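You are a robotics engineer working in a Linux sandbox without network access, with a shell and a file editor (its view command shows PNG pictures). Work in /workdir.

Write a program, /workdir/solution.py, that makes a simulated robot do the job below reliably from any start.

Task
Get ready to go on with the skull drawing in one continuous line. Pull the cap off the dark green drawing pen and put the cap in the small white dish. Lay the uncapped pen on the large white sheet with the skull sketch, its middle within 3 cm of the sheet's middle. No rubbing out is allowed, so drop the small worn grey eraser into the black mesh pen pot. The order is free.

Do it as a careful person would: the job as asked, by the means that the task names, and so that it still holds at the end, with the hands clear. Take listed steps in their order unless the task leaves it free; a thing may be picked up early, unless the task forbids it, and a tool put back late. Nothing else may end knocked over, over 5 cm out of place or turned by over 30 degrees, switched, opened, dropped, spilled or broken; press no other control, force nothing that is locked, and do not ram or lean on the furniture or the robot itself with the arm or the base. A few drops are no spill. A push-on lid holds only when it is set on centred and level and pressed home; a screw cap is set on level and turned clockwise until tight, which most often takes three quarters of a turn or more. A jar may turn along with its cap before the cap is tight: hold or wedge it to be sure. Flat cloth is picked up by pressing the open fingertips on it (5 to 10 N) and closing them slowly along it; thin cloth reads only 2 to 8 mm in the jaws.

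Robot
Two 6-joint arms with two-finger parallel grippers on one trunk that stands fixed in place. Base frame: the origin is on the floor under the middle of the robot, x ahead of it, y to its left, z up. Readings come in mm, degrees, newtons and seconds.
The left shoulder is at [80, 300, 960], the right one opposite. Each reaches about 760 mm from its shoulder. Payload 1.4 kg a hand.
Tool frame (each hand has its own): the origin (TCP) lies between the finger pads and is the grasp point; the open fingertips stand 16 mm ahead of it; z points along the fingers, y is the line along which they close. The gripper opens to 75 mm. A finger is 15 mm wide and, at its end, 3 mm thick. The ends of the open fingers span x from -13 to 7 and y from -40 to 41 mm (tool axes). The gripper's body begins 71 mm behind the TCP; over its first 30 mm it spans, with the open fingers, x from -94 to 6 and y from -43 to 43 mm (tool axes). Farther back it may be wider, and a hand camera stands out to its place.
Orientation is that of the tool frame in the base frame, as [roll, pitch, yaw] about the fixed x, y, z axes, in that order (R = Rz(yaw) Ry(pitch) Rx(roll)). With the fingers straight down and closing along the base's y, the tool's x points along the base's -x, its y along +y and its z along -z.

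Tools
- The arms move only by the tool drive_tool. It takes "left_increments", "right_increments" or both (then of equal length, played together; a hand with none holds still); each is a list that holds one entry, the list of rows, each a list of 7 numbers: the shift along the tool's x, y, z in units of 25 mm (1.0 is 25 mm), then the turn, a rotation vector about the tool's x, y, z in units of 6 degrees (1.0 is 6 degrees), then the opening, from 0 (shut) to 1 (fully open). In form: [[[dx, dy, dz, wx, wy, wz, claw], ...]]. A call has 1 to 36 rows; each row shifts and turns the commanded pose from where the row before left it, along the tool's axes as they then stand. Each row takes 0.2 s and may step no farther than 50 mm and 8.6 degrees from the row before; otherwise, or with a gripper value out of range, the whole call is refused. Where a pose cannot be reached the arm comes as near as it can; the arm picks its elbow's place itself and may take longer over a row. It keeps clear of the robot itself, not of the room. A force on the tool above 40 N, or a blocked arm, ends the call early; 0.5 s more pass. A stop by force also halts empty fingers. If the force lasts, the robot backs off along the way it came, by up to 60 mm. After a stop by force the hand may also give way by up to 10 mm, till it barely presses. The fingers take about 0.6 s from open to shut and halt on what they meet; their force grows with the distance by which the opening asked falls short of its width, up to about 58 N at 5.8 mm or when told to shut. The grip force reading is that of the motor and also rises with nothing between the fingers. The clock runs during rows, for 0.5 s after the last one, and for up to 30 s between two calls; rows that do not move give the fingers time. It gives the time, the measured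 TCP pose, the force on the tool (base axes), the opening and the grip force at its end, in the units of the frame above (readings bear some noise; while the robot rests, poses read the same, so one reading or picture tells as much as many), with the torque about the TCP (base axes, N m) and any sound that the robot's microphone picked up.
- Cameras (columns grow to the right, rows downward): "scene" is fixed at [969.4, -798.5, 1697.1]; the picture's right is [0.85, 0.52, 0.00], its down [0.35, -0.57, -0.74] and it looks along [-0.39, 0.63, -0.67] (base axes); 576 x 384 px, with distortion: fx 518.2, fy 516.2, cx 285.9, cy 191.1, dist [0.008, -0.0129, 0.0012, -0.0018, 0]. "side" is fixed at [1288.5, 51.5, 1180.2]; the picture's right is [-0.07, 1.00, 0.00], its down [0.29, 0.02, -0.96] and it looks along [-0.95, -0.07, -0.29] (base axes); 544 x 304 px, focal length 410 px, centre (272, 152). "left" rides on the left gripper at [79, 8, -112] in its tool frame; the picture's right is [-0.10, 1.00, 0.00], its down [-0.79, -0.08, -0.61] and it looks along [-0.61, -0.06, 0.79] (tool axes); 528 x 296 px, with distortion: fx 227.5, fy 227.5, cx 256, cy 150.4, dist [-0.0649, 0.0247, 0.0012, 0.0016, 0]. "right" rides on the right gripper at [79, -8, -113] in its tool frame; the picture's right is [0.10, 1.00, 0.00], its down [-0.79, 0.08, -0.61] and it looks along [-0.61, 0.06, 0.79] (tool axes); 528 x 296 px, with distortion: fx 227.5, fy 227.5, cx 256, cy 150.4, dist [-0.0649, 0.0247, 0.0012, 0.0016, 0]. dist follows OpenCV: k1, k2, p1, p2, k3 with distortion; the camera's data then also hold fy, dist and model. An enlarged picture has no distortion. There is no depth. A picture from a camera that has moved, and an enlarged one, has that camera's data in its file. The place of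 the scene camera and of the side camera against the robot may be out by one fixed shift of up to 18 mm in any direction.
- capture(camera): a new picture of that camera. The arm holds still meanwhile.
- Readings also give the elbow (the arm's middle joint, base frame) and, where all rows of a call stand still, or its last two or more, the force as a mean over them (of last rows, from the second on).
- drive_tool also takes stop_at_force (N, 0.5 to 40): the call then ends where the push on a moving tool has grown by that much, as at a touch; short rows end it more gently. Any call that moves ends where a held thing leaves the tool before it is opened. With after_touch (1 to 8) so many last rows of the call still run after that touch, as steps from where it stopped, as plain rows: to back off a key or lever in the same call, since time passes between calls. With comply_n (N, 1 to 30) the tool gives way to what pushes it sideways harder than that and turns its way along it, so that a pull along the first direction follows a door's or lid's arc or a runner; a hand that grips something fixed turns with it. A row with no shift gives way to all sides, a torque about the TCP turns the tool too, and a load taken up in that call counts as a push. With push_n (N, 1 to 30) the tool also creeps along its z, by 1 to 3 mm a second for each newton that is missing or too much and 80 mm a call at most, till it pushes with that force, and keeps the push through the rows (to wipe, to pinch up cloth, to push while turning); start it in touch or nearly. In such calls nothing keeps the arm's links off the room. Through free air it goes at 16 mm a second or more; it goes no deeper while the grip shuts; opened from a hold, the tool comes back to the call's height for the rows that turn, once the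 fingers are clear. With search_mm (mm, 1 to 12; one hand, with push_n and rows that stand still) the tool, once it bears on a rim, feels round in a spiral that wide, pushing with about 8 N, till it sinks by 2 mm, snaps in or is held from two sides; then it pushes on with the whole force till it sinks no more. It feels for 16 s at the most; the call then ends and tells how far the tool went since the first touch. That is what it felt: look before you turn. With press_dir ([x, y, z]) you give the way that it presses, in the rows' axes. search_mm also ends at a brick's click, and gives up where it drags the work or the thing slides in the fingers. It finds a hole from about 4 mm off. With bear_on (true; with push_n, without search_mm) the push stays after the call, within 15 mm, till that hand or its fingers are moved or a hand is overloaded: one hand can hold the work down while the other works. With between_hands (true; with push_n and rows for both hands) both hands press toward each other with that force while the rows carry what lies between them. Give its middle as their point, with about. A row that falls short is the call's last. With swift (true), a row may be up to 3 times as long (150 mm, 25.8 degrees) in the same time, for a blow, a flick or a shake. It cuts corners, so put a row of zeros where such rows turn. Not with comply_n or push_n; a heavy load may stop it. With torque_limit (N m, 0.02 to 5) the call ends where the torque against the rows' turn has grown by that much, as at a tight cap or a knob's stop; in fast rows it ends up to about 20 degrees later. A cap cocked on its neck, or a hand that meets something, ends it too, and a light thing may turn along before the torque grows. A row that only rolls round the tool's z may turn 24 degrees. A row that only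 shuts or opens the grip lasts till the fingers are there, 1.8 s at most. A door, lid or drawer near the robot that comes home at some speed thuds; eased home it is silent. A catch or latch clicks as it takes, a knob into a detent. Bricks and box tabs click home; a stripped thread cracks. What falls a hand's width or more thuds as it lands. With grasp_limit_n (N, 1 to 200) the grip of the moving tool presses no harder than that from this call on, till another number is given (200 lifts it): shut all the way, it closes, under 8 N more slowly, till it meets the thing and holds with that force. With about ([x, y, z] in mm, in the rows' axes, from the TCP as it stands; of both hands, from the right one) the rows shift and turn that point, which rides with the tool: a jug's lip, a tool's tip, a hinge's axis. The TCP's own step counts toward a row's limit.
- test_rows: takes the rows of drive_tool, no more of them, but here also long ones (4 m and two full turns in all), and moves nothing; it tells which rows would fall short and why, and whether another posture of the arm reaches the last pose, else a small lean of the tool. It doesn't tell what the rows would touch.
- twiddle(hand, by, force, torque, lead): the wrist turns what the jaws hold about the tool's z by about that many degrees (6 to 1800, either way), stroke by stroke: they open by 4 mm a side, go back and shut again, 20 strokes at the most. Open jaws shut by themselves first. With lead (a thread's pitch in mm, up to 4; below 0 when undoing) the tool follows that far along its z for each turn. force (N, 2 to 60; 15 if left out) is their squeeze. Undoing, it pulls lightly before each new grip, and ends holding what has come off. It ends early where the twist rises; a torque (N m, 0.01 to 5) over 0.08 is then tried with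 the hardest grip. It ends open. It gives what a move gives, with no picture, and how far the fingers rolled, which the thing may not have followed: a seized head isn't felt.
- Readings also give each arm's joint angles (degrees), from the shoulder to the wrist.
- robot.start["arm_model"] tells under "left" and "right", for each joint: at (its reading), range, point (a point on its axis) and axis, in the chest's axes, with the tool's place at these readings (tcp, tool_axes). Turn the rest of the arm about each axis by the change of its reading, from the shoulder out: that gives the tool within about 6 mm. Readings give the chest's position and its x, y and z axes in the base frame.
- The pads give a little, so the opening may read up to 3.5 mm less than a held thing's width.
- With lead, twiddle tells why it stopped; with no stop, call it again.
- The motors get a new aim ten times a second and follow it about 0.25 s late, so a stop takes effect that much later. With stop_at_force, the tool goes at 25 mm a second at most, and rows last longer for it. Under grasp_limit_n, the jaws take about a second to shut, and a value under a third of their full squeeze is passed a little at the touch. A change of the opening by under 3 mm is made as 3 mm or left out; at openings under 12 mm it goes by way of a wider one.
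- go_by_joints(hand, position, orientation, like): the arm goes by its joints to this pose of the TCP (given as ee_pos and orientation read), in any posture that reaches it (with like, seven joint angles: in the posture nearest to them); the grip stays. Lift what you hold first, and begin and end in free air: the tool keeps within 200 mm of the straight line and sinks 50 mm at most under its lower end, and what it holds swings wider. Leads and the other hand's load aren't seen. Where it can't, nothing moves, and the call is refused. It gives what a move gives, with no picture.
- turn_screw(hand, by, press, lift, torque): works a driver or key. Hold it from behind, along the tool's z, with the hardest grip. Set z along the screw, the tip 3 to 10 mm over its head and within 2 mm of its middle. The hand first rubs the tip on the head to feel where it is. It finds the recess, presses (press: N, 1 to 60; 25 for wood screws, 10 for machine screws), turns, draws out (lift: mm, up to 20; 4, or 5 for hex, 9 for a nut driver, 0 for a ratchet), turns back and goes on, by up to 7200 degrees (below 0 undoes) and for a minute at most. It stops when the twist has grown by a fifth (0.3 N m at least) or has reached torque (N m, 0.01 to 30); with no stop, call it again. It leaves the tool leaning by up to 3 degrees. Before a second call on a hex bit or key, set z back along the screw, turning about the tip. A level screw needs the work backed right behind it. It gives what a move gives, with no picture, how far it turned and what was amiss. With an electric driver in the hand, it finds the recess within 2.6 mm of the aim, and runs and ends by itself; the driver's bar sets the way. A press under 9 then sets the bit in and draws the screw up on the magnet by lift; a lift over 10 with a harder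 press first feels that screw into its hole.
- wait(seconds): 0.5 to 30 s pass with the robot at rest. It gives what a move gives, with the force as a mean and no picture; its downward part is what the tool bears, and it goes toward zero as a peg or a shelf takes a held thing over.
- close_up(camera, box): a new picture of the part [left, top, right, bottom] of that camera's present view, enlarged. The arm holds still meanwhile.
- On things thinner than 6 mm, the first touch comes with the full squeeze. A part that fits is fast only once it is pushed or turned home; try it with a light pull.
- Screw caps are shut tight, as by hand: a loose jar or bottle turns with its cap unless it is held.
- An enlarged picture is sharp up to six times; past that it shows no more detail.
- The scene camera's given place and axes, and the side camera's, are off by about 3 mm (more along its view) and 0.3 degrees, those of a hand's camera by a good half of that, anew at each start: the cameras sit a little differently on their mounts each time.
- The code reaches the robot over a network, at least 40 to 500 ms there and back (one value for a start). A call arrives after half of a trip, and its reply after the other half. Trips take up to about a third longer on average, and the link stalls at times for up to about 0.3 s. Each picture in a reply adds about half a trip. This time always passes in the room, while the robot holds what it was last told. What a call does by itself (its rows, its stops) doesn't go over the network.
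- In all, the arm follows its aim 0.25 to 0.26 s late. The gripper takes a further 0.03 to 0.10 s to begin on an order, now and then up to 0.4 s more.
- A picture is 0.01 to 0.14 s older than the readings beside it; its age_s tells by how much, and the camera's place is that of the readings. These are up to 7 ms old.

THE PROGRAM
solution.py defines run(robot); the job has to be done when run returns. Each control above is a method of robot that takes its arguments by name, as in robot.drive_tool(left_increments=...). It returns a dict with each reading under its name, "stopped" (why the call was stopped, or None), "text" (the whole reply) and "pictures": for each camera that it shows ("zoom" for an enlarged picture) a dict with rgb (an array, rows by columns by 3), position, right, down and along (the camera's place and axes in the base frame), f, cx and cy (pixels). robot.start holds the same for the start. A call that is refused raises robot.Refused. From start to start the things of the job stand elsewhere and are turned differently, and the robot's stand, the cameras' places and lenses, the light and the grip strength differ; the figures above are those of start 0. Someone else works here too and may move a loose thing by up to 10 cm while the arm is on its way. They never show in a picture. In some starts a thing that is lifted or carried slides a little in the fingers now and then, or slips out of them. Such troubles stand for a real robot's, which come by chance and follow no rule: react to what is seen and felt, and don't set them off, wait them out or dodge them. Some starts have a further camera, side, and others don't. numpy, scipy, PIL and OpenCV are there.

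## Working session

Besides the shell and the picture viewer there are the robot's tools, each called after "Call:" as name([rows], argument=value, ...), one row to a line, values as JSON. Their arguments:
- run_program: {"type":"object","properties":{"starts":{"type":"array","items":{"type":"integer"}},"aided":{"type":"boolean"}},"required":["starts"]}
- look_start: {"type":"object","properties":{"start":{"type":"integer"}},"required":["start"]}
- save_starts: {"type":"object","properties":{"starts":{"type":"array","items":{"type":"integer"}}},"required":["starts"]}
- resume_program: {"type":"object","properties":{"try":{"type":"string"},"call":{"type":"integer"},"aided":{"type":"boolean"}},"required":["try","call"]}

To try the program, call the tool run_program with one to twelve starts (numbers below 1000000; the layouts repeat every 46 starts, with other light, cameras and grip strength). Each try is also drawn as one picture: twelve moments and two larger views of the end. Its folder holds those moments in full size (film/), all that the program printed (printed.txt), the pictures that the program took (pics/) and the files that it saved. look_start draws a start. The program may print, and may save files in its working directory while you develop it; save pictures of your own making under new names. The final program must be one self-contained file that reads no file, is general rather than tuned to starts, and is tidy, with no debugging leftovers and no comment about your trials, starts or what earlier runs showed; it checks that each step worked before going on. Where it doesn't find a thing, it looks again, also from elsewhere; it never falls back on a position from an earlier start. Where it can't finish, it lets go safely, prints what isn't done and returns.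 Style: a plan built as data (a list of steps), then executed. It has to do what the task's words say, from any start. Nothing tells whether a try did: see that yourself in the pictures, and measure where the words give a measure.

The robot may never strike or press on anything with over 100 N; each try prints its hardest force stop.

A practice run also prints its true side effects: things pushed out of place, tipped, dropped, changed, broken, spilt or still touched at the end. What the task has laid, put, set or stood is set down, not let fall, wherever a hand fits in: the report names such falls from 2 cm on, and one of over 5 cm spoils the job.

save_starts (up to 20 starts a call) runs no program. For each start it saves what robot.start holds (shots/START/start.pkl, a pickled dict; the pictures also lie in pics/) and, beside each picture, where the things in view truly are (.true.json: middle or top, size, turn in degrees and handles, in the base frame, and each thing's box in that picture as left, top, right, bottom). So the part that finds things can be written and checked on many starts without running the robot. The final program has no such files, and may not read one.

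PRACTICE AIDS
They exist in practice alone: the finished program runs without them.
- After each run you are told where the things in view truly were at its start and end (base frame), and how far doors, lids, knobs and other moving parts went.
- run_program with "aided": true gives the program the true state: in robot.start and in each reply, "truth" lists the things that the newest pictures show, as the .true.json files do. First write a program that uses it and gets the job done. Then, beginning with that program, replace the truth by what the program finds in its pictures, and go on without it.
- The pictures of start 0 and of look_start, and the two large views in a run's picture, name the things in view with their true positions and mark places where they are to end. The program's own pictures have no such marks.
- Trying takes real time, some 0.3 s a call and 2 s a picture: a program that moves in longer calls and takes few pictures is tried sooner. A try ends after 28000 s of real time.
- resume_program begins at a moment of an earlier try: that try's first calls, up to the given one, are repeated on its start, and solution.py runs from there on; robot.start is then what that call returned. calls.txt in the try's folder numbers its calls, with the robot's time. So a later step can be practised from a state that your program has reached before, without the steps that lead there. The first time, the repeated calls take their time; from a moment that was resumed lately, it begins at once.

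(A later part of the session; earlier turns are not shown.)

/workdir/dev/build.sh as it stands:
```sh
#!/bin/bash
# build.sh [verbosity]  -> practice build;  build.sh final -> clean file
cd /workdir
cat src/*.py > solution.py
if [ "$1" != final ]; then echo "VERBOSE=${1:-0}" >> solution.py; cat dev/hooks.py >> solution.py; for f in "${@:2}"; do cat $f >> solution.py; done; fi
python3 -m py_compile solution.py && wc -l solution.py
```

View /workdir/dev/m1.png

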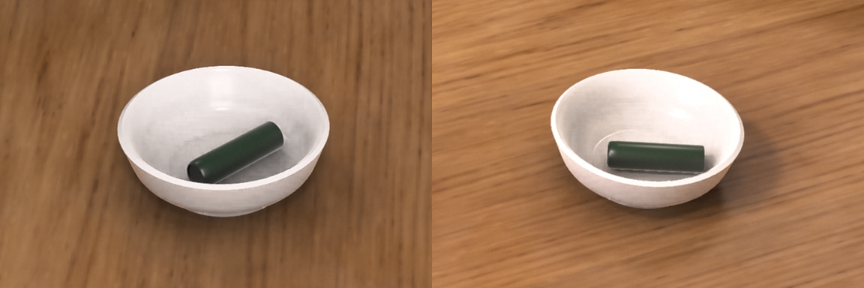

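View /workdir/dev/m2.png

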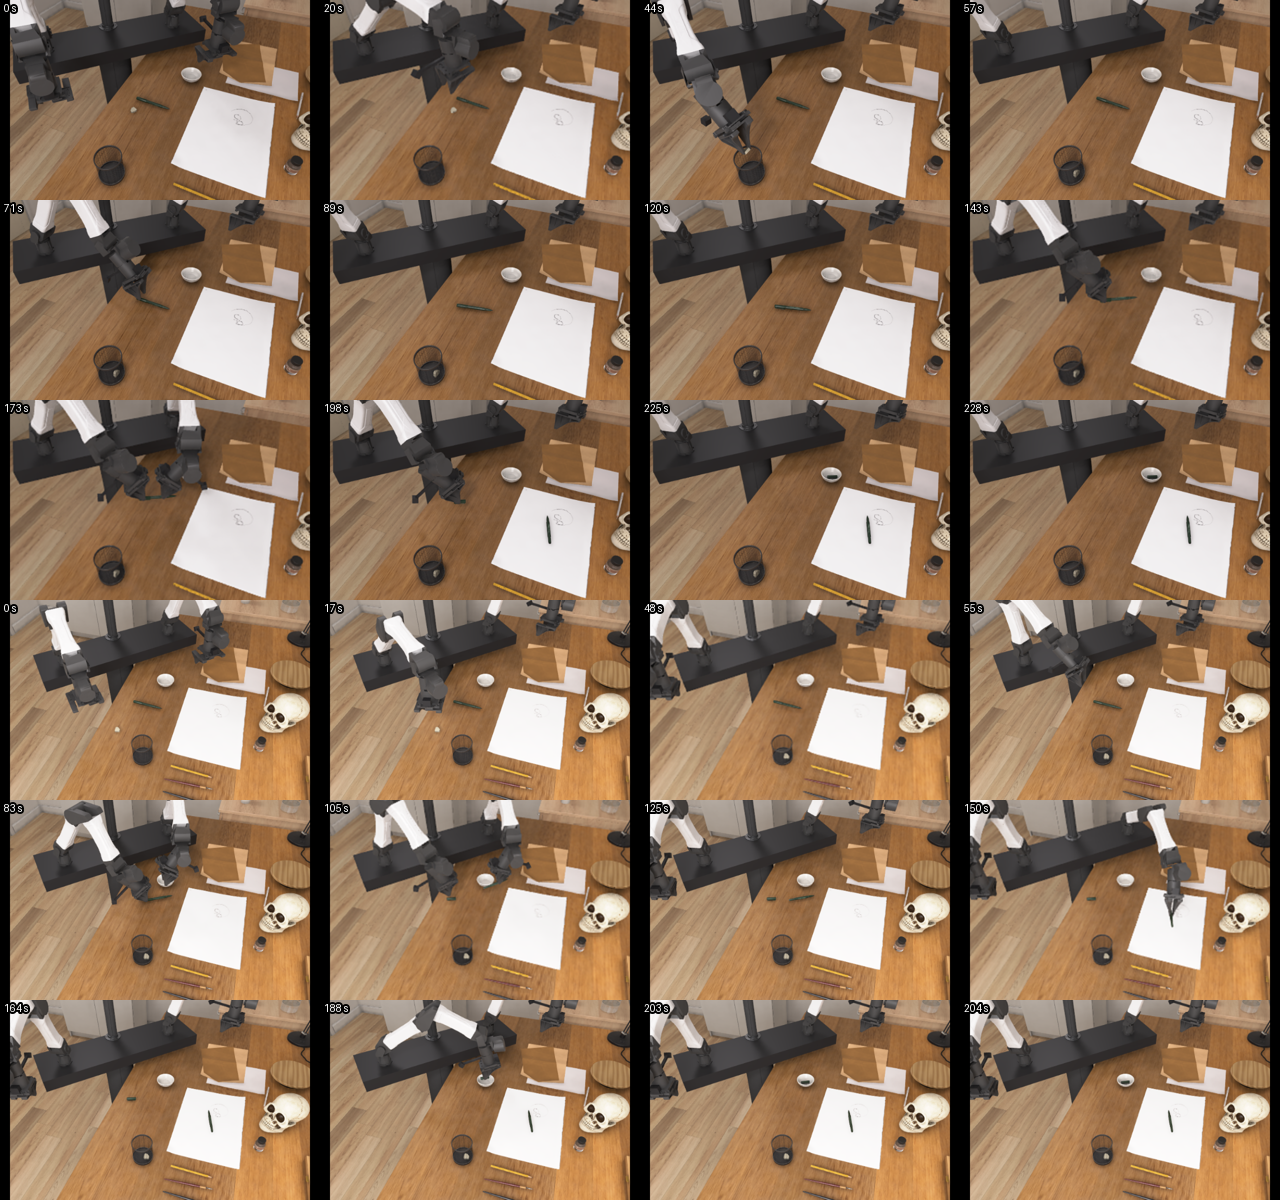

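```bash
cd /workdir && dev/build.sh 0 && cat dev/tr.sh
```

```text
1642 solution.py
#!/bin/bash
# tr.sh RUNPREFIX [from-pattern] [to-pattern]
d=$(ls -d /workdir/runs/$1* | tail -1)
grep -v -E "capture|close_up|^park|^find" $d/trace.txt | sed -n "/${2:-.}/,/${3:-NEVERMATCH}/p" | sed -e "s/('true', /T/; s/ \+/ /g; s/\[ /[/g" | cut -c1-${W:-140}
```

Call:
run_program(starts=[921,932,948], aided=true)

```text
start 921: the program ran to its end; ended at 189 s after 141 calls; force stops 0; side effects: none; picture: runs/048_start921/film.png
truly, at the start (base frame, mm): drawing pen middle [411.0, 12.0, 756.0], turned 133.0 degrees; mixing dish middle [219.0, 141.0, 765.0], turned 150.0 degrees; drawing sheet middle [639.0, 209.0, 750.0], its own corners [[390.0, 250.0, 750.0], [679.0, -42.0, 758.0], [890.0, 169.0, 754.0], [593.0, 465.0, 754.0]], 100% lying open; worn eraser middle [508.0, -81.0, 754.0], turned 14.0 degrees; pen pot middle [600.0, -188.0, 799.0], turned -178.0 degrees; blank sheet middle [441.0, 527.0, 750.0], its own corners [[262.0, 500.0, 750.0], [407.0, 349.0, 753.0], [620.0, 555.0, 757.0], [475.0, 706.0, 750.0]], 100% lying open; brown wrapping paper middle [297.0, 514.0, 752.0], its own corners [[133.0, 507.0, 750.0], [330.0, 389.0, 752.0], [475.0, 516.0, 753.0], [217.0, 689.0, 756.0]], 100% lying open; buff packing paper middle [318.0, 542.0, 752.0], its own corners [[117.0, 575.0, 756.0], [341.0, 357.0, 760.0], [509.0, 515.0, 761.0], [286.0, 745.0, 756.0]], 100% lying open; pen cap middle [367.0, -27.0, 756.0], turned 133.0 degrees; white pastel pencil middle [640.0, 547.0, 754.0], turned -52.0 degrees; model skull middle [782.0, 496.0, 826.0], turned -5.0 degrees
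truly, at the end (base frame, mm): drawing pen middle [641.0, 206.0, 756.0], turned -130.0 degrees; mixing dish middle [219.0, 141.0, 765.0], turned 149.0 degrees; drawing sheet middle [637.0, 210.0, 750.0], its own corners [[388.0, 249.0, 750.0], [679.0, -41.0, 758.0], [889.0, 170.0, 754.0], [590.0, 465.0, 754.0]], 100% lying open; worn eraser middle [579.0, -90.0, 765.0], turned 119.0 degrees; pen pot middle [584.0, -109.0, 799.0], turned -175.0 degrees; brown wrapping paper middle [297.0, 514.0, 752.0], its own corners [[133.0, 507.0, 750.0], [330.0, 389.0, 752.0], [475.0, 516.0, 753.0], [217.0, 689.0, 756.0]], 100% lying open; buff packing paper middle [318.0, 542.0, 752.0], its own corners [[117.0, 575.0, 756.0], [341.0, 357.0, 760.0], [509.0, 515.0, 761.0], [286.0, 745.0, 756.0]], 100% lying open; blank sheet middle [441.0, 527.0, 750.0], its own corners [[262.0, 500.0, 750.0], [407.0, 349.0, 753.0], [620.0, 555.0, 757.0], [475.0, 706.0, 750.0]], 100% lying open; pen cap middle [223.0, 146.0, 763.0], turned -178.0 degrees; turntable plate middle [594.0, 764.0, 788.0], turned to -0.0 degrees (shut 0.0, open 360.0)
truly, parts that move: turntable plate turns from 0 (shut) to 360 (open) degrees: -0 at the start, -0 to -0 on the way, -0 at the end
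!! call 30 take the jaws read 0 mm, which is not the eraser
The job is done.
calls 141 pics 59 cpu 21

start 932: the program ran to its end; ended at 258 s after 180 calls; force stops 0; side effects: none; picture: runs/048_start932/film.png
truly, at the start (base frame, mm): drawing pen middle [447.0, 48.0, 756.0], turned 133.0 degrees; mixing dish middle [354.0, 260.0, 765.0], turned 6.0 degrees; drawing sheet middle [674.0, 245.0, 750.0], its own corners [[425.0, 285.0, 750.0], [714.0, -7.0, 758.0], [925.0, 204.0, 754.0], [628.0, 501.0, 754.0]], 100% lying open; worn eraser middle [444.0, -41.0, 754.0], turned -127.0 degrees; pen pot middle [672.0, -190.0, 799.0], turned -161.0 degrees; brown wrapping paper middle [333.0, 550.0, 752.0], its own corners [[169.0, 543.0, 750.0], [365.0, 424.0, 752.0], [510.0, 551.0, 753.0], [252.0, 724.0, 756.0]], 100% lying open; blank sheet middle [477.0, 563.0, 750.0], its own corners [[297.0, 535.0, 750.0], [443.0, 384.0, 753.0], [656.0, 591.0, 757.0], [510.0, 741.0, 750.0]], 100% lying open; buff packing paper middle [354.0, 578.0, 752.0], its own corners [[152.0, 611.0, 756.0], [377.0, 392.0, 760.0], [545.0, 550.0, 761.0], [321.0, 780.0, 756.0]], 100% lying open; pen cap middle [402.0, 9.0, 756.0], turned 133.0 degrees; white pastel pencil middle [675.0, 582.0, 754.0], turned -52.0 degrees
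truly, at the end (base frame, mm): drawing pen middle [666.0, 242.0, 756.0], turned -110.0 degrees; mixing dish middle [354.0, 260.0, 765.0], turned 6.0 degrees; drawing sheet middle [676.0, 249.0, 750.0], its own corners [[428.0, 292.0, 750.0], [714.0, -2.0, 758.0], [927.0, 206.0, 754.0], [633.0, 506.0, 754.0]], 100% lying open; worn eraser middle [673.0, -207.0, 758.0], turned 22.0 degrees; pen pot middle [673.0, -190.0, 799.0], turned -161.0 degrees; brown wrapping paper middle [333.0, 550.0, 752.0], its own corners [[169.0, 543.0, 750.0], [365.0, 424.0, 752.0], [510.0, 551.0, 753.0], [252.0, 724.0, 756.0]], 100% lying open; buff packing paper middle [354.0, 578.0, 752.0], its own corners [[152.0, 611.0, 756.0], [377.0, 392.0, 760.0], [545.0, 550.0, 761.0], [321.0, 780.0, 756.0]], 100% lying open; blank sheet middle [477.0, 563.0, 750.0], its own corners [[297.0, 535.0, 750.0], [443.0, 384.0, 753.0], [656.0, 591.0, 757.0], [510.0, 741.0, 750.0]], 100% lying open; pen cap middle [357.0, 261.0, 763.0], turned 150.0 degrees; white pastel pencil middle [675.0, 582.0, 754.0], turned -52.0 degrees
!! call 90 pull_apart it slipped out of the fingers
The job is done.
calls 180 pics 69 cpu 27

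start 948: the program ran to its end; ended at 150 s after 124 calls; force stops 0; side effects: none; picture: runs/048_start948/film.png
truly, at the start (base frame, mm): drawing pen middle [447.0, -23.0, 756.0], turned 133.0 degrees; mixing dish middle [340.0, 127.0, 765.0], turned 52.0 degrees; drawing sheet middle [674.0, 174.0, 750.0], its own corners [[425.0, 215.0, 750.0], [714.0, -77.0, 758.0], [925.0, 133.0, 754.0], [628.0, 430.0, 754.0]], 100% lying open; worn eraser middle [511.0, -216.0, 754.0], turned 96.0 degrees; pen pot middle [687.0, -175.0, 799.0], turned 10.0 degrees; brown wrapping paper middle [333.0, 479.0, 752.0], its own corners [[169.0, 472.0, 750.0], [365.0, 353.0, 752.0], [510.0, 480.0, 753.0], [252.0, 654.0, 756.0]], 100% lying open; blank sheet middle [477.0, 492.0, 750.0], its own corners [[297.0, 464.0, 750.0], [443.0, 313.0, 753.0], [656.0, 520.0, 757.0], [510.0, 671.0, 750.0]], 100% lying open; buff packing paper middle [354.0, 507.0, 752.0], its own corners [[152.0, 540.0, 756.0], [377.0, 322.0, 760.0], [545.0, 480.0, 761.0], [321.0, 709.0, 756.0]], 100% lying open; pen cap middle [402.0, -62.0, 756.0], turned 133.0 degrees; white pastel pencil middle [675.0, 512.0, 754.0], turned -52.0 degrees
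truly, at the end (base frame, mm): drawing pen middle [666.0, 179.0, 756.0], turned -109.0 degrees; mixing dish middle [340.0, 127.0, 765.0], turned 52.0 degrees; drawing sheet middle [671.0, 179.0, 750.0], its own corners [[423.0, 220.0, 750.0], [711.0, -72.0, 758.0], [923.0, 138.0, 754.0], [626.0, 435.0, 754.0]], 100% lying open; worn eraser middle [709.0, -168.0, 764.0], turned 25.0 degrees; pen pot middle [687.0, -175.0, 799.0], turned 10.0 degrees; brown wrapping paper middle [333.0, 479.0, 752.0], its own corners [[169.0, 472.0, 750.0], [365.0, 353.0, 752.0], [510.0, 480.0, 753.0], [252.0, 654.0, 756.0]], 100% lying open; buff packing paper middle [354.0, 507.0, 752.0], its own corners [[152.0, 540.0, 756.0], [377.0, 322.0, 760.0], [545.0, 480.0, 761.0], [321.0, 709.0, 756.0]], 100% lying open; blank sheet middle [477.0, 492.0, 750.0], its own corners [[297.0, 464.0, 750.0], [443.0, 313.0, 753.0], [656.0, 520.0, 757.0], [510.0, 671.0, 750.0]], 100% lying open; pen cap middle [346.0, 127.0, 763.0], turned 172.0 degrees; white pastel pencil middle [675.0, 512.0, 754.0], turned -52.0 degrees; turntable plate middle [629.0, 728.0, 788.0], turned to -0.0 degrees (shut 0.0, open 360.0); model turntable middle [629.0, 728.0, 765.0], turned -45.0 degrees
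truly, parts that move: turntable plate turns from 0 (shut) to 360 (open) degrees: -0 at the start, -0 to -0 on the way, -0 at the end
The job is done.
calls 124 pics 54 cpu 19
```

```bash
cd /workdir && dev/build.sh final && cmp solution.py dev/final_v3.py && cmp solution.py runs/047_start921/solution.py && echo same-as-run-047; for s in 921 932 948 945 956; do echo "== $s"; awk '{printf "%s%s ", $1, ($4=="drive_tool"?"d":($4=="capture"?"c":"z"))}' runs/047_start$s/calls.txt | cut -c1-900; echo; done; ls runs/047_start948/pics | grep png | tr '\n' ' '
```

```text
1565 solution.py
same-as-run-047
== 921
1d 2d 3c 4z 5z 6z 7z 8z 9z 10z 11z 12c 13z 14d 15d 16c 17c 18d 19c 20d 21c 22d 23d 24d 25d 26d 27d 28c 29c 30d 31c 32c 33d 34d 35c 36d 37d 38d 39d 40c 41z 42c 43z 44d 45d 46c 47c 48d 49c 50d 51c 52d 53d 54d 55d 56d 57d 58d 59d 60d 61c 62z 63d 64d 65c 66c 67d 68c 69d 70c 71d 72d 73d 74d 75d 76d 77c 78d 79d 80d 81d 82d 83c 84c 85d 86c 87d 88c 89d 90d 91d 92d 93d 94d 95d 96d 97d 98d 99d 100d 101d 102d 103d 104c 105d 106d 107d 108d 109d 110d 111d 112d 113d 114c 115z 116c 117z 118c 119z 120d 121d 122c 123c 124d 125c 126d 127c 128d 129d 130d 131d 132d 133d 134c 135d 136d 137d 138d 139c 140d 141d 142d 143d 144c 145z 146c 147z 148c 149z 150d 151d 152c 153c 154d 155c 156d 157c 158d 159d 160d 161d 162d 163c 164c 165d 166c 167c 168d 169d 170c 171d 172d 173d 174d 175c 176z 177c 178z 179c 180z 181c 182z 

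== 932
1d 2d 3c 4z 5z 6z 7z 8z 9z 10z 11z 12c 13z 14d 15d 16c 17c 18d 19c 20d 21c 22d 23d 24d 25d 26d 27c 28c 29d 30c 31c 32d 33d 34c 35d 36d 37d 38d 39c 40z 41c 42z 43d 44d 45c 46c 47d 48c 49d 50c 51c 52d 53d 54d 55d 56d 57d 58d 59d 60d 61d 62c 63z 64d 65d 66c 67c 68d 69c 70d 71c 72d 73d 74d 75d 76d 77d 78d 79d 80d 81d 82c 83z 84d 85d 86c 87c 88d 89c 90d 91c 92d 93d 94d 95d 96d 97d 98d 99c 100d 101d 102d 103d 104d 105c 106c 107d 108c 109d 110c 111d 112d 113d 114d 115d 116d 117d 118d 119d 120d 121d 122d 123d 124d 125c 126d 127d 128d 129c 130d 131d 132d 133d 134c 135z 136d 137c 138c 139d 140c 141c 142d 143d 144d 145c 146d 147d 148d 149d 150c 151z 152c 153z 154c 155z 156c 157z 

== 948
1d 2d 3c 4z 5z 6z 7z 8z 9z 10z 11z 12c 13z 14d 15d 16c 17c 18d 19c 20d 21c 22d 23d 24d 25d 26d 27d 28c 29c 30d 31c 32c 33d 34d 35c 36d 37d 38d 39d 40c 41z 42c 43z 44d 45d 46c 47c 48d 49c 50d 51c 52c 53d 54d 55d 56d 57d 58d 59d 60d 61c 62d 63d 64d 65d 66d 67d 68c 69c 70d 71c 72d 73c 74d 75d 76d 77d 78d 79d 80d 81d 82d 83d 84d 85d 86d 87d 88d 89d 90c 91d 92d 93d 94d 95d 96d 97d 98c 99z 100c 101z 102c 103z 104d 105d 106c 107c 108d 109c 110d 111c 112d 113d 114d 115d 116d 117d 118c 119d 120d 121d 122d 123c 124d 125d 126d 127d 128c 129z 130c 131z 132c 133z 134d 135d 136c 137c 138d 139c 140d 141c 142d 143d 144d 145d 146d 147c 148c 149d 150c 151c 152d 153d 154d 155c 156d 157d 158d 159d 160c 161z 162c 163z 164c 165z 166c 167z 

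== 945
1d 2d 3c 4z 5z 6z 7z 8z 9z 10z 11z 12c 13z 14d 15d 16c 17c 18d 19c 20d 21c 22d 23d 24d 25d 26d 27d 28c 29c 30d 31c 32c 33d 34d 35c 36d 37d 38d 39d 40c 41z 42c 43z 44d 45d 46c 47c 48d 49c 50d 51c 52c 53d 54d 55d 56d 57d 58d 59d 60d 61c 62z 63d 64d 65c 66c 67d 68c 69d 70c 71c 72d 73d 74d 75d 76d 77d 78d 79d 80c 81d 82d 83d 84d 85d 86c 87c 88d 89c 90d 91c 92d 93d 94d 95d 96d 97d 98d 99d 100d 101d 102d 103d 104d 105d 106d 107d 108d 109c 110d 111d 112d 113c 114d 115d 116d 117d 118c 119z 120d 121c 122c 123d 124c 125c 126d 127d 128c 129d 130d 131d 132d 133c 134z 135c 136z 137c 138z 139c 140z 

== 956
1d 2d 3c 4z 5z 6z 7z 8z 9z 10z 11z 12c 13z 14d 15d 16c 17c 18d 19c 20d 21c 22d 23d 24d 25d 26d 27d 28d 29d 30c 31c 32d 33c 34c 35d 36d 37c 38d 39d 40d 41d 42c 43z 44c 45z 46c 47z 48d 49d 50c 51c 52d 53c 54d 55c 56d 57d 58d 59d 60d 61d 62c 63d 64d 65d 66d 67d 68d 69d 70d 71c 72z 73d 74d 75c 76c 77d 78c 79d 80c 81d 82d 83d 84d 85d 86d 87d 88c 89d 90d 91d 92d 93d 94c 95c 96d 97c 98d 99c 100d 101d 102d 103d 104d 105d 106d 107d 108d 109d 110d 111d 112d 113d 114d 115d 116c 117d 118d 119d 120c 121d 122d 123d 124d 125c 126z 127d 128c 129c 130d 131c 132c 133d 134d 135c 136d 137d 138d 139c 140z 141c 142z 143c 144z 145c 146z 

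000_left.png 000_right.png 000_scene.png 000_side.png 003_scene.png 004_zoom.png 005_zoom.png 006_zoom.png 007_zoom.png 008_zoom.png 009_zoom.png 010_zoom.png 011_zoom.png 012_scene.png 013_zoom.png 017_right.png 018_scene.png 020_right.png 022_right.png 031_right.png 032_scene.png 034_right.png 035_scene.png 038_scene.png 044_scene.png 045_zoom.png 046_scene.png 047_zoom.png 051_right.png 052_scene.png 054_right.png 056_right.png 058_scene.png 068_right.png 077_left.png 078_scene.png 080_left.png 082_left.png 104_left.png 114_scene.png 115_zoom.png 116_scene.png 117_zoom.png 118_scene.png 119_zoom.png 123_left.png 124_scene.png 126_left.png 128_left.png 137_scene.png 142_scene.png 148_scene.png 149_zoom.png 150_scene.png 151_zoom.png 152_scene.png 153_zoom.png 156_right.png 157_scene.png 159_right.png 161_right.png 168_right.png 169_scene.png 171_right.png 172_scene.png 176_scene.png 182_scene.png 183_zoom.png 184_scene.png 185_zoom.png 186_scene.png 187_zoom.png 188_scene.png 189_zoom.png 
```

```bash
cd /workdir && dev/tr.sh 048_start921 'STEP drop' 'not the eraser' | tail -32
```

```text
 122 170.9 r n9 [226. 119.8 819.5] lean 42.0 roll -0.2 lag [0.7 2.8 -2.3] F [-2.3, -4.3, 0.9] w 13.9 52.1 
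 cal r True [0.1 -1.6 -3.5] s [-1.3 -2.3 -12.4]
 see dish pic 47 [229.2 139.1 0. ] 0.89/0.79 T[219.0, 141.0, 765.0])
 see pen pic 47 [643.3 204.2 319.3] 0.84/1.00 T[641.0, 206.0, 756.0])
 see pot pic 47 [585.7 -111.5 0. ] 0.75/1.00 T[584.0, -109.0, 799.0])
 see sheet pic 47 [639. 206.6 -45. ] 0.97/0.63 T[637.0, 210.0, 750.0])
 125 173.2 r n2 [227. 121.5 801.3] lean 41.5 roll 0.0 lag [2.8 4.2 -0.4] F [-2.8, -3.1, 0.9] w 13.9 52.1 
 cal r True [-0.5 0.2 -0.2] s [-1.3 -2.3 -12.4]
 see dish pic 49 [229.2 139.1 0. ] 0.90/0.70 T[219.0, 141.0, 765.0])
 128 175.2 r n1 [229.7 124.8 792.3] lean 42.2 roll -0.1 lag [2.3 2.3 -1.6] F [-1.6, -2.9, 1.8] w 13.9 51.7 
 129 176.4 r n2 [231.7 127.4 778.2] lean 42.7 roll -0.3 lag [-0.2 -2.2 -4.6] F [-1.0, -0.4, 2.6] w 13.9 52.1 
 see dish pic 50 [229.2 139.1 0. ] 0.91/0.51 T[219.0, 141.0, 765.0])
 131 178.3 r n4 [231.2 127.2 777.6] lean 42.8 roll -0.3 lag [0.3 -2. -3.9] F [-0.1, -0.3, 2.1] w 26.0 0.0 
 132 180.1 r n5 [228.6 123.4 824. ] lean 41.7 roll 0.2 lag [2.5 3.8 8.2] F [0.6, -0.4, -2.8] w 26.0 0.1 
 133 185.6 r n24 [299.9 -478.8 945.9] lean 0.8 roll 0.3 lag [0. -1.1 4.1] F [-0.7, 0.8, -3.7] w 26.0 0.1 
 see dish pic 51 [227.2 139.1 0. ] 0.87/1.00 T[219.0, 141.0, 765.0])
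 see dish pic 52 [227.2 138. 0. ] 0.95/1.00 T[219.0, 141.0, 765.0])
== check put the cap in the dish True
== check take the hands clear True
== check find the things on the desk True
 see pot pic 53 [585.7 -111.5 0. ] 0.75/1.00 T[584.0, -109.0, 799.0])
 see pot pic 54 [586.8 -111. 0. ] 0.80/1.00 T[584.0, -109.0, 799.0])
== check drop the eraser into the pot True
== check pull the cap off the pen True
 see sheet pic 55 [639. 206.6 -45. ] 0.97/0.63 T[637.0, 210.0, 750.0])
 see pen pic 55 [643.6 203.9 319.3] 0.84/1.00 T[641.0, 206.0, 756.0])
 see pen pic 56 [642.5 204.9 319.3] 0.87/1.00 T[641.0, 206.0, 756.0])
== check lay the pen on the middle of the sheet True
 see dish pic 57 [227.2 138. 0. ] 0.88/1.00 T[219.0, 141.0, 765.0])
 see dish pic 58 [227.2 138. 0. ] 0.95/1.00 T[219.0, 141.0, 765.0])
== check put the cap in the dish True
== check take the hands clear True
```

```bash
cd /workdir && for s in 921 932 945 938; do echo "== $s"; sed -n 50,64p runs/047_start$s/calls.txt | tr '\n' ';'; echo; done; sed -n 70,83p runs/047_start932/calls.txt | tr '\n' ';'; echo; ls runs/047_start945/pics | grep png | sed -n 24,38p | tr '\n' ' '; echo; ls runs/047_start932/pics | grep png | sed -n 24,42p | tr '\n' ' '; echo; ls runs/047_start921/pics | grep png | sed -n 24,36p | tr '\n' ' '; echo; dev/tr.sh 048_start948 'STEP pull' 'take left' | grep -v -E '^ (see|cal)' | head -30
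```

```text
== 921
50 63.5 s drive_tool;51 63.8 s capture;52 65.5 s drive_tool;53 66.5 s drive_tool;54 67.7 s drive_tool;55 68.6 s drive_tool;56 69.7 s drive_tool;57 71.3 s drive_tool;58 73.9 s drive_tool;59 76.2 s drive_tool;60 80.5 s drive_tool;61 80.8 s capture;62 81.2 s close_up;63 82.6 s drive_tool;64 86.6 s drive_tool;
== 932
50 70.2 s capture;51 71.2 s capture;52 72.6 s drive_tool;53 73.6 s drive_tool;54 74.6 s drive_tool;55 75.6 s drive_tool;56 76.6 s drive_tool;57 78.2 s drive_tool;58 79.8 s drive_tool;59 82.0 s drive_tool;60 84.3 s drive_tool;61 88.7 s drive_tool;62 89.0 s capture;63 89.5 s close_up;64 91.0 s drive_tool;
== 945
50 56.8 s drive_tool;51 57.0 s capture;52 57.7 s capture;53 59.0 s drive_tool;54 59.8 s drive_tool;55 60.7 s drive_tool;56 61.5 s drive_tool;57 62.7 s drive_tool;58 64.8 s drive_tool;59 66.9 s drive_tool;60 71.0 s drive_tool;61 71.1 s capture;62 71.4 s close_up;63 72.6 s drive_tool;64 76.0 s drive_tool;
== 938
50 56.4 s capture;51 56.8 s close_up;52 58.1 s drive_tool;53 61.8 s drive_tool;54 61.9 s capture;55 62.9 s capture;56 65.5 s drive_tool;57 65.7 s capture;58 67.6 s drive_tool;59 67.8 s capture;60 69.3 s drive_tool;61 70.3 s drive_tool;62 71.4 s drive_tool;63 72.9 s drive_tool;64 74.4 s drive_tool;
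70 101.5 s drive_tool;71 101.8 s capture;72 103.7 s drive_tool;73 104.7 s drive_tool;74 105.9 s drive_tool;75 106.9 s drive_tool;76 107.8 s drive_tool;77 110.0 s drive_tool;78 112.4 s drive_tool;79 114.0 s drive_tool;80 115.2 s drive_tool;81 119.7 s drive_tool;82 120.0 s capture;83 120.6 s close_up;
038_scene.png 044_scene.png 045_zoom.png 046_scene.png 047_zoom.png 051_right.png 052_scene.png 054_right.png 056_right.png 057_scene.png 068_scene.png 069_zoom.png 072_right.png 074_scene.png 076_right.png 
039_scene.png 045_scene.png 046_zoom.png 047_scene.png 048_zoom.png 052_right.png 053_scene.png 055_right.png 058_right.png 059_scene.png 073_scene.png 074_zoom.png 078_right.png 079_scene.png 081_right.png 084_right.png 097_scene.png 098_zoom.png 101_right.png 
039_scene.png 045_scene.png 046_zoom.png 047_scene.png 048_zoom.png 052_right.png 053_scene.png 055_right.png 058_right.png 071_scene.png 072_zoom.png 076_right.png 077_scene.png 
== STEP pull the cap off the pen
take right capped pen
 46 52.5 r n1 [300.6 -479.6 949.6] lean 0.4 roll -0.4 lag [-0.6 -0.5 0.4] F [2.4, -2.0, 1.0] w 38.0 0.1 
 47 56.0 r n14 [339. -108.8 885.2] lean 41.1 roll -0.1 lag [-1.1 0.7 1.2] F [5.2, 3.5, 0.1] w 38.0 0.0 
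 50 59.9 r n9 [371.8 -72. 807.9] lean 42.5 roll 0.2 lag [1.6 4.3 1.1] F [-2.9, -2.1, 2.2] w 38.0 0.0 
 52 62.0 r n3 [375. -68.1 782.6] lean 41.9 roll -0.0 lag [0.9 3.2 -0.5] F [-1.5, -3.5, 1.8] w 38.0 0.1 
 55 64.2 r n2 [364.3 -74.9 774.7] lean 41.4 roll -0.0 lag [1.2 2. 5.2] F [3.2, 1.6, -1.3] w 38.0 0.0 
 56 65.1 r n1 [368.9 -72. 772.8] lean 43.5 roll -0.2 lag [-2.4 -1.6 -3.8] F [-0.6, -0.3, 2.8] w 38.0 0.1 
 57 66.0 r n1 [368.2 -72.4 767.1] lean 43.2 roll -0.2 lag [-1.8 -1.3 -2.9] F [0.2, -0.8, 1.9] w 38.0 0.0 
 58 66.8 r n1 [368. -72.4 766.1] lean 43.4 roll -0.2 lag [-1.6 -1.2 -6.9] F [-2.6, -2.7, 11.2] w 38.0 0.0 
 59 68.3 r n1 [368.6 -70.7 766.4] lean 44.1 roll 0.1 lag [-2.1 -2.9 -7.4] F [-2.1, -1.7, 5.9] w 14.3 49.4 {'grasp_limit_n': 50} 
lift right
 60 69.8 r n4 [366.1 -73. 802.2] lean 43.0 roll 0.2 lag [2.3 2.2 7.1] F [1.1, -0.2, -3.8] w 14.0 47.5 
set_aside right left
 61 72.0 r n6 [380.4 -30.6 807.9] lean 42.1 roll -0.2 lag [1. 0.7 -1.8] F [-0.1, 0.0, 1.8] w 14.0 47.1 
 63 74.3 r n3 [381.7 -29.5 780.2] lean 41.6 roll 0.1 lag [0.5 0.3 -1.8] F [-3.2, -1.1, 3.4] w 14.0 47.1 
 64 75.3 r n2 [384.8 -28.1 768.5] lean 42.3 roll -0.3 lag [-3.1 -1.5 -6.1] F [-1.0, -0.1, 2.9] w 14.0 47.5 
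 65 76.2 r n1 [386.1 -26.5 766.8] lean 42.7 roll -0.5 lag [-4.3 -3.1 -9.5] F [-1.2, -0.5, 4.8] w 13.9 47.3 
take left capped pen
```

```bash
cd /workdir && cat > solution.py <<'EOF'
def run(robot):
    s = robot.start
    print({k: s[k] for k in ("t", "right_ee_pos", "right_gripper_width", "right_gripper_force", "right_ft_force", "stopped") if k in s})
    print([k for k in s if "reach" in k or "sound" in k])
    robot.capture(camera="right")
EOF
```

```text
(no output)
```

Call:
resume_program(try="047_start945", call=57)

```text
start 945: the program ran to its end; ended at 63 s after 1 calls; force stops 0; side effects: pen/cap is still touched; picture: runs/049_start945/film.png
truly, at the start (base frame, mm): drawing pen middle [376.0, 48.0, 756.0], turned 133.0 degrees; mixing dish middle [332.0, 153.0, 765.0], turned -165.0 degrees; drawing sheet middle [603.0, 245.0, 750.0], its own corners [[354.0, 285.0, 750.0], [643.0, -7.0, 758.0], [854.0, 204.0, 754.0], [557.0, 501.0, 754.0]], 100% lying open; worn eraser middle [525.0, -115.0, 754.0], turned -28.0 degrees; pen pot middle [496.0, 33.0, 799.0], turned 109.0 degrees; blank sheet middle [406.0, 563.0, 750.0], its own corners [[226.0, 535.0, 750.0], [372.0, 384.0, 753.0], [585.0, 591.0, 757.0], [440.0, 741.0, 750.0]], 100% lying open; brown wrapping paper middle [262.0, 550.0, 752.0], its own corners [[98.0, 543.0, 750.0], [294.0, 424.0, 752.0], [439.0, 551.0, 753.0], [181.0, 724.0, 756.0]], 100% lying open; pen cap middle [332.0, 9.0, 756.0], turned 133.0 degrees; buff packing paper middle [283.0, 578.0, 752.0], its own corners [[81.0, 611.0, 756.0], [306.0, 392.0, 760.0], [474.0, 550.0, 761.0], [251.0, 780.0, 756.0]], 100% lying open; white pastel pencil middle [605.0, 582.0, 754.0], turned -52.0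 degrees; ink bottle cap middle [809.0, 341.0, 803.0], turned -25.0 degrees; ink bottle middle [809.0, 341.0, 778.0], turned -25.0 degrees; model skull middle [747.0, 531.0, 826.0], turned -5.0 degrees
truly, at the end (base frame, mm): drawing pen middle [383.0, 42.0, 757.0], turned 128.0 degrees; mixing dish middle [332.0, 153.0, 765.0], turned -165.0 degrees; drawing sheet middle [603.0, 245.0, 750.0], its own corners [[354.0, 285.0, 750.0], [643.0, -7.0, 758.0], [854.0, 204.0, 754.0], [557.0, 501.0, 754.0]], 100% lying open; worn eraser middle [500.0, 39.0, 758.0], turned 108.0 degrees; pen pot middle [496.0, 33.0, 799.0], turned 109.0 degrees; pen cap middle [336.0, 7.0, 756.0], turned 128.0 degrees; brown wrapping paper middle [262.0, 550.0, 752.0], its own corners [[98.0, 543.0, 750.0], [294.0, 424.0, 752.0], [439.0, 551.0, 753.0], [181.0, 724.0, 756.0]], 100% lying open; buff packing paper middle [283.0, 578.0, 752.0], its own corners [[81.0, 611.0, 756.0], [306.0, 392.0, 760.0], [474.0, 550.0, 761.0], [251.0, 780.0, 756.0]], 100% lying open; blank sheet middle [406.0, 563.0, 750.0], its own corners [[226.0, 535.0, 750.0], [372.0, 384.0, 753.0], [585.0, 591.0, 757.0], [440.0, 741.0, 750.0]], 100% lying open; white pastel pencil middle [605.0, 582.0, 754.0], turned -52.0 degrees; turntable plate middle [559.0, 799.0, 788.0], turned to -0.0 degrees (shut 0.0, open 360.0); graphite pencil middle [770.0, 31.0, 754.0], turned 43.0 degrees
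truly, parts that move: turntable plate turns from 0 (shut) to 360 (open) degrees: -0 at the start, -0 to -0 on the way, -0 at the end
{'t': 62.7, 'right_ee_pos': [316.3, -4.1, 766.9], 'right_gripper_width': 13.9, 'right_gripper_force': 51.3, 'right_ft_force': [-1.0, -2.6, 5.8], 'stopped': None}
[]
```

Call:
resume_program(try="047_start921", call=57)

```text
start 921: the program ran to its end; ended at 72 s after 1 calls; force stops 0; side effects: pen/cap is still touched; picture: runs/050_start921/film.png
truly, at the start (base frame, mm): drawing pen middle [411.0, 12.0, 756.0], turned 133.0 degrees; mixing dish middle [219.0, 141.0, 765.0], turned 150.0 degrees; drawing sheet middle [639.0, 209.0, 750.0], its own corners [[390.0, 250.0, 750.0], [679.0, -42.0, 758.0], [890.0, 169.0, 754.0], [593.0, 465.0, 754.0]], 100% lying open; worn eraser middle [508.0, -81.0, 754.0], turned 14.0 degrees; pen pot middle [600.0, -188.0, 799.0], turned -178.0 degrees; blank sheet middle [441.0, 527.0, 750.0], its own corners [[262.0, 500.0, 750.0], [407.0, 349.0, 753.0], [620.0, 555.0, 757.0], [475.0, 706.0, 750.0]], 100% lying open; brown wrapping paper middle [297.0, 514.0, 752.0], its own corners [[133.0, 507.0, 750.0], [330.0, 389.0, 752.0], [475.0, 516.0, 753.0], [217.0, 689.0, 756.0]], 100% lying open; buff packing paper middle [318.0, 542.0, 752.0], its own corners [[117.0, 575.0, 756.0], [341.0, 357.0, 760.0], [509.0, 515.0, 761.0], [286.0, 745.0, 756.0]], 100% lying open; pen cap middle [367.0, -27.0, 756.0], turned 133.0 degrees; white pastel pencil middle [640.0, 547.0, 754.0], turned -52.0 degrees; model skull middle [782.0, 496.0, 826.0], turned -5.0 degrees
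truly, at the end (base frame, mm): drawing pen middle [410.0, 9.0, 792.0], turned 132.0 degrees; mixing dish middle [219.0, 141.0, 765.0], turned 150.0 degrees; drawing sheet middle [639.0, 209.0, 750.0], its own corners [[390.0, 250.0, 750.0], [679.0, -42.0, 758.0], [890.0, 169.0, 754.0], [593.0, 465.0, 754.0]], 100% lying open; worn eraser middle [603.0, -163.0, 765.0], turned 173.0 degrees; pen pot middle [600.0, -188.0, 799.0], turned -177.0 degrees; pen cap middle [365.0, -29.0, 793.0], turned 132.0 degrees; brown wrapping paper middle [297.0, 514.0, 752.0], its own corners [[133.0, 507.0, 750.0], [330.0, 389.0, 752.0], [475.0, 516.0, 753.0], [217.0, 689.0, 756.0]], 100% lying open; buff packing paper middle [318.0, 542.0, 752.0], its own corners [[117.0, 575.0, 756.0], [341.0, 357.0, 760.0], [509.0, 515.0, 761.0], [286.0, 745.0, 756.0]], 100% lying open; blank sheet middle [441.0, 527.0, 750.0], its own corners [[262.0, 500.0, 750.0], [407.0, 349.0, 753.0], [620.0, 555.0, 757.0], [475.0, 706.0, 750.0]], 100% lying open; white pastel pencil middle [640.0, 547.0, 754.0], turned -52.0 degrees; turntable plate middle [594.0, 764.0, 788.0], turned to -0.0 degrees (shut 0.0, open 360.0); graphite pencil middle [805.0, -5.0, 754.0], turned 43.0 degrees
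truly, parts that move: turntable plate turns from 0 (shut) to 360 (open) degrees: -0 at the start, -0 to -0 on the way, -0 at the end
{'t': 71.3, 'right_ee_pos': [359.3, -36.9, 800.1], 'right_gripper_width': 14.3, 'right_gripper_force': 51.4, 'right_ft_force': [-0.7, 0.6, -3.0], 'stopped': None}
[]
```

Call:
resume_program(try="047_start932", call=58)

```text
start 932: the program ran to its end; ended at 80 s after 1 calls; force stops 0; side effects: pen/cap is still touched; picture: runs/051_start932/film.png
truly, at the start (base frame, mm): drawing pen middle [447.0, 48.0, 756.0], turned 133.0 degrees; mixing dish middle [354.0, 260.0, 765.0], turned 6.0 degrees; drawing sheet middle [674.0, 245.0, 750.0], its own corners [[425.0, 285.0, 750.0], [714.0, -7.0, 758.0], [925.0, 204.0, 754.0], [628.0, 501.0, 754.0]], 100% lying open; worn eraser middle [444.0, -41.0, 754.0], turned -127.0 degrees; pen pot middle [672.0, -190.0, 799.0], turned -161.0 degrees; brown wrapping paper middle [333.0, 550.0, 752.0], its own corners [[169.0, 543.0, 750.0], [365.0, 424.0, 752.0], [510.0, 551.0, 753.0], [252.0, 724.0, 756.0]], 100% lying open; blank sheet middle [477.0, 563.0, 750.0], its own corners [[297.0, 535.0, 750.0], [443.0, 384.0, 753.0], [656.0, 591.0, 757.0], [510.0, 741.0, 750.0]], 100% lying open; buff packing paper middle [354.0, 578.0, 752.0], its own corners [[152.0, 611.0, 756.0], [377.0, 392.0, 760.0], [545.0, 550.0, 761.0], [321.0, 780.0, 756.0]], 100% lying open; pen cap middle [402.0, 9.0, 756.0], turned 133.0 degrees; white pastel pencil middle [675.0, 582.0, 754.0], turned -52.0 degrees
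truly, at the end (base frame, mm): drawing pen middle [446.0, 44.0, 792.0], turned 131.0 degrees; mixing dish middle [354.0, 260.0, 765.0], turned 6.0 degrees; drawing sheet middle [674.0, 245.0, 750.0], its own corners [[425.0, 285.0, 750.0], [714.0, -7.0, 758.0], [925.0, 204.0, 754.0], [628.0, 501.0, 754.0]], 100% lying open; worn eraser middle [684.0, -179.0, 764.0], turned 127.0 degrees; pen pot middle [673.0, -190.0, 799.0], turned -161.0 degrees; pen cap middle [400.0, 6.0, 792.0], turned 131.0 degrees; brown wrapping paper middle [333.0, 550.0, 752.0], its own corners [[169.0, 543.0, 750.0], [365.0, 424.0, 752.0], [510.0, 551.0, 753.0], [252.0, 724.0, 756.0]], 100% lying open; buff packing paper middle [354.0, 578.0, 752.0], its own corners [[152.0, 611.0, 756.0], [377.0, 392.0, 760.0], [545.0, 550.0, 761.0], [321.0, 780.0, 756.0]], 100% lying open; blank sheet middle [477.0, 563.0, 750.0], its own corners [[297.0, 535.0, 750.0], [443.0, 384.0, 753.0], [656.0, 591.0, 757.0], [510.0, 741.0, 750.0]], 100% lying open; white pastel pencil middle [675.0, 582.0, 754.0], turned -52.0 degrees
{'t': 79.8, 'right_ee_pos': [383.9, 5.7, 814.5], 'right_gripper_width': 13.9, 'right_gripper_force': 46.5, 'right_ft_force': [3.7, 2.4, -3.8], 'stopped': None}
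[]
```

Call:
resume_program(try="047_start945", call=58)

```text
start 945: the program ran to its end; ended at 64 s after 1 calls; force stops 0; side effects: pen/cap is still touched; picture: runs/052_start945/film.png
truly, at the start (base frame, mm): drawing pen middle [376.0, 48.0, 756.0], turned 133.0 degrees; mixing dish middle [332.0, 153.0, 765.0], turned -165.0 degrees; drawing sheet middle [603.0, 245.0, 750.0], its own corners [[354.0, 285.0, 750.0], [643.0, -7.0, 758.0], [854.0, 204.0, 754.0], [557.0, 501.0, 754.0]], 100% lying open; worn eraser middle [525.0, -115.0, 754.0], turned -28.0 degrees; pen pot middle [496.0, 33.0, 799.0], turned 109.0 degrees; blank sheet middle [406.0, 563.0, 750.0], its own corners [[226.0, 535.0, 750.0], [372.0, 384.0, 753.0], [585.0, 591.0, 757.0], [440.0, 741.0, 750.0]], 100% lying open; brown wrapping paper middle [262.0, 550.0, 752.0], its own corners [[98.0, 543.0, 750.0], [294.0, 424.0, 752.0], [439.0, 551.0, 753.0], [181.0, 724.0, 756.0]], 100% lying open; pen cap middle [332.0, 9.0, 756.0], turned 133.0 degrees; buff packing paper middle [283.0, 578.0, 752.0], its own corners [[81.0, 611.0, 756.0], [306.0, 392.0, 760.0], [474.0, 550.0, 761.0], [251.0, 780.0, 756.0]], 100% lying open; white pastel pencil middle [605.0, 582.0, 754.0], turned -52.0 degrees; ink bottle cap middle [809.0, 341.0, 803.0], turned -25.0 degrees; ink bottle middle [809.0, 341.0, 778.0], turned -25.0 degrees; model skull middle [747.0, 531.0, 826.0], turned -5.0 degrees
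truly, at the end (base frame, mm): drawing pen middle [379.0, 42.0, 794.0], turned 130.0 degrees; mixing dish middle [332.0, 153.0, 765.0], turned -165.0 degrees; drawing sheet middle [603.0, 245.0, 750.0], its own corners [[354.0, 285.0, 750.0], [643.0, -7.0, 758.0], [854.0, 204.0, 754.0], [557.0, 501.0, 754.0]], 100% lying open; worn eraser middle [500.0, 39.0, 758.0], turned 108.0 degrees; pen pot middle [496.0, 33.0, 799.0], turned 109.0 degrees; pen cap middle [332.0, 6.0, 794.0], turned 130.0 degrees; brown wrapping paper middle [262.0, 550.0, 752.0], its own corners [[98.0, 543.0, 750.0], [294.0, 424.0, 752.0], [439.0, 551.0, 753.0], [181.0, 724.0, 756.0]], 100% lying open; buff packing paper middle [283.0, 578.0, 752.0], its own corners [[81.0, 611.0, 756.0], [306.0, 392.0, 760.0], [474.0, 550.0, 761.0], [251.0, 780.0, 756.0]], 100% lying open; blank sheet middle [406.0, 563.0, 750.0], its own corners [[226.0, 535.0, 750.0], [372.0, 384.0, 753.0], [585.0, 591.0, 757.0], [440.0, 741.0, 750.0]], 100% lying open; white pastel pencil middle [605.0, 582.0, 754.0], turned -52.0 degrees; turntable plate middle [559.0, 799.0, 788.0], turned to -0.0 degrees (shut 0.0, open 360.0)
truly, parts that move: turntable plate turns from 0 (shut) to 360 (open) degrees: -0 at the start, -0 to -0 on the way, -0 at the end
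{'t': 64.3, 'right_ee_pos': [315.3, -7.2, 805.3], 'right_gripper_width': 13.9, 'right_gripper_force': 50.8, 'right_ft_force': [1.9, 1.5, -4.5], 'stopped': None}
[]
```

Call:
resume_program(try="047_start921", call=58)

```text
start 921: the program ran to its end; ended at 74 s after 1 calls; force stops 0; side effects: none; picture: runs/053_start921/film.png
truly, at the start (base frame, mm): drawing pen middle [411.0, 12.0, 756.0], turned 133.0 degrees; mixing dish middle [219.0, 141.0, 765.0], turned 150.0 degrees; drawing sheet middle [639.0, 209.0, 750.0], its own corners [[390.0, 250.0, 750.0], [679.0, -42.0, 758.0], [890.0, 169.0, 754.0], [593.0, 465.0, 754.0]], 100% lying open; worn eraser middle [508.0, -81.0, 754.0], turned 14.0 degrees; pen pot middle [600.0, -188.0, 799.0], turned -178.0 degrees; blank sheet middle [441.0, 527.0, 750.0], its own corners [[262.0, 500.0, 750.0], [407.0, 349.0, 753.0], [620.0, 555.0, 757.0], [475.0, 706.0, 750.0]], 100% lying open; brown wrapping paper middle [297.0, 514.0, 752.0], its own corners [[133.0, 507.0, 750.0], [330.0, 389.0, 752.0], [475.0, 516.0, 753.0], [217.0, 689.0, 756.0]], 100% lying open; buff packing paper middle [318.0, 542.0, 752.0], its own corners [[117.0, 575.0, 756.0], [341.0, 357.0, 760.0], [509.0, 515.0, 761.0], [286.0, 745.0, 756.0]], 100% lying open; pen cap middle [367.0, -27.0, 756.0], turned 133.0 degrees; white pastel pencil middle [640.0, 547.0, 754.0], turned -52.0 degrees; model skull middle [782.0, 496.0, 826.0], turned -5.0 degrees
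truly, at the end (base frame, mm): drawing pen middle [388.0, 46.0, 756.0], turned -27.0 degrees; mixing dish middle [219.0, 141.0, 765.0], turned 150.0 degrees; drawing sheet middle [639.0, 209.0, 750.0], its own corners [[390.0, 250.0, 750.0], [679.0, -42.0, 758.0], [890.0, 169.0, 754.0], [593.0, 465.0, 754.0]], 100% lying open; worn eraser middle [603.0, -163.0, 765.0], turned 173.0 degrees; pen pot middle [600.0, -188.0, 799.0], turned -177.0 degrees; pen cap middle [362.0, -7.0, 756.0], turned -27.0 degrees; brown wrapping paper middle [297.0, 514.0, 752.0], its own corners [[133.0, 507.0, 750.0], [330.0, 389.0, 752.0], [475.0, 516.0, 753.0], [217.0, 689.0, 756.0]], 100% lying open; buff packing paper middle [318.0, 542.0, 752.0], its own corners [[117.0, 575.0, 756.0], [341.0, 357.0, 760.0], [509.0, 515.0, 761.0], [286.0, 745.0, 756.0]], 100% lying open; blank sheet middle [441.0, 527.0, 750.0], its own corners [[262.0, 500.0, 750.0], [407.0, 349.0, 753.0], [620.0, 555.0, 757.0], [475.0, 706.0, 750.0]], 100% lying open; white pastel pencil middle [640.0, 547.0, 754.0], turned -52.0 degrees; turntable plate middle [594.0, 764.0, 788.0], turned to -0.0 degrees (shut 0.0, open 360.0)
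truly, parts that move: turntable plate turns from 0 (shut) to 360 (open) degrees: -0 at the start, -0 to -0 on the way, -0 at the end
{'t': 73.9, 'right_ee_pos': [309.7, 21.3, 806.5], 'right_gripper_width': 0.0, 'right_gripper_force': 36.0, 'right_ft_force': [-0.5, 0.6, 0.0], 'stopped': 'stopped in row 6 (right hand): the held thing left the tool; the commanded pose is now the measured one'}
[]
```

Call:
resume_program(try="047_start932", call=59)

```text
start 932: the program ran to its end; ended at 83 s after 1 calls; force stops 0; side effects: none; picture: runs/054_start932/film.png
truly, at the start (base frame, mm): drawing pen middle [447.0, 48.0, 756.0], turned 133.0 degrees; mixing dish middle [354.0, 260.0, 765.0], turned 6.0 degrees; drawing sheet middle [674.0, 245.0, 750.0], its own corners [[425.0, 285.0, 750.0], [714.0, -7.0, 758.0], [925.0, 204.0, 754.0], [628.0, 501.0, 754.0]], 100% lying open; worn eraser middle [444.0, -41.0, 754.0], turned -127.0 degrees; pen pot middle [672.0, -190.0, 799.0], turned -161.0 degrees; brown wrapping paper middle [333.0, 550.0, 752.0], its own corners [[169.0, 543.0, 750.0], [365.0, 424.0, 752.0], [510.0, 551.0, 753.0], [252.0, 724.0, 756.0]], 100% lying open; blank sheet middle [477.0, 563.0, 750.0], its own corners [[297.0, 535.0, 750.0], [443.0, 384.0, 753.0], [656.0, 591.0, 757.0], [510.0, 741.0, 750.0]], 100% lying open; buff packing paper middle [354.0, 578.0, 752.0], its own corners [[152.0, 611.0, 756.0], [377.0, 392.0, 760.0], [545.0, 550.0, 761.0], [321.0, 780.0, 756.0]], 100% lying open; pen cap middle [402.0, 9.0, 756.0], turned 133.0 degrees; white pastel pencil middle [675.0, 582.0, 754.0], turned -52.0 degrees
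truly, at the end (base frame, mm): drawing pen middle [470.0, 46.0, 756.0], turned -34.0 degrees; mixing dish middle [354.0, 260.0, 765.0], turned 6.0 degrees; drawing sheet middle [674.0, 245.0, 750.0], its own corners [[425.0, 285.0, 750.0], [714.0, -7.0, 758.0], [925.0, 204.0, 754.0], [628.0, 501.0, 754.0]], 100% lying open; worn eraser middle [684.0, -179.0, 764.0], turned 127.0 degrees; pen pot middle [673.0, -190.0, 799.0], turned -161.0 degrees; pen cap middle [439.0, -3.0, 757.0], turned -34.0 degrees; brown wrapping paper middle [333.0, 550.0, 752.0], its own corners [[169.0, 543.0, 750.0], [365.0, 424.0, 752.0], [510.0, 551.0, 753.0], [252.0, 724.0, 756.0]], 100% lying open; buff packing paper middle [354.0, 578.0, 752.0], its own corners [[152.0, 611.0, 756.0], [377.0, 392.0, 760.0], [545.0, 550.0, 761.0], [321.0, 780.0, 756.0]], 100% lying open; blank sheet middle [477.0, 563.0, 750.0], its own corners [[297.0, 535.0, 750.0], [443.0, 384.0, 753.0], [656.0, 591.0, 757.0], [510.0, 741.0, 750.0]], 100% lying open; graphite pencil middle [841.0, 31.0, 754.0], turned 43.0 degrees; white pastel pencil middle [675.0, 582.0, 754.0], turned -52.0 degrees
{'t': 82.0, 'right_ee_pos': [420.6, 7.0, 819.2], 'right_gripper_width': 0.0, 'right_gripper_force': 10.0, 'right_ft_force': [0.0, 0.6, -0.2], 'stopped': 'stopped in row 4 (right hand): the held thing left the tool; the commanded pose is now the measured one'}
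[]
```

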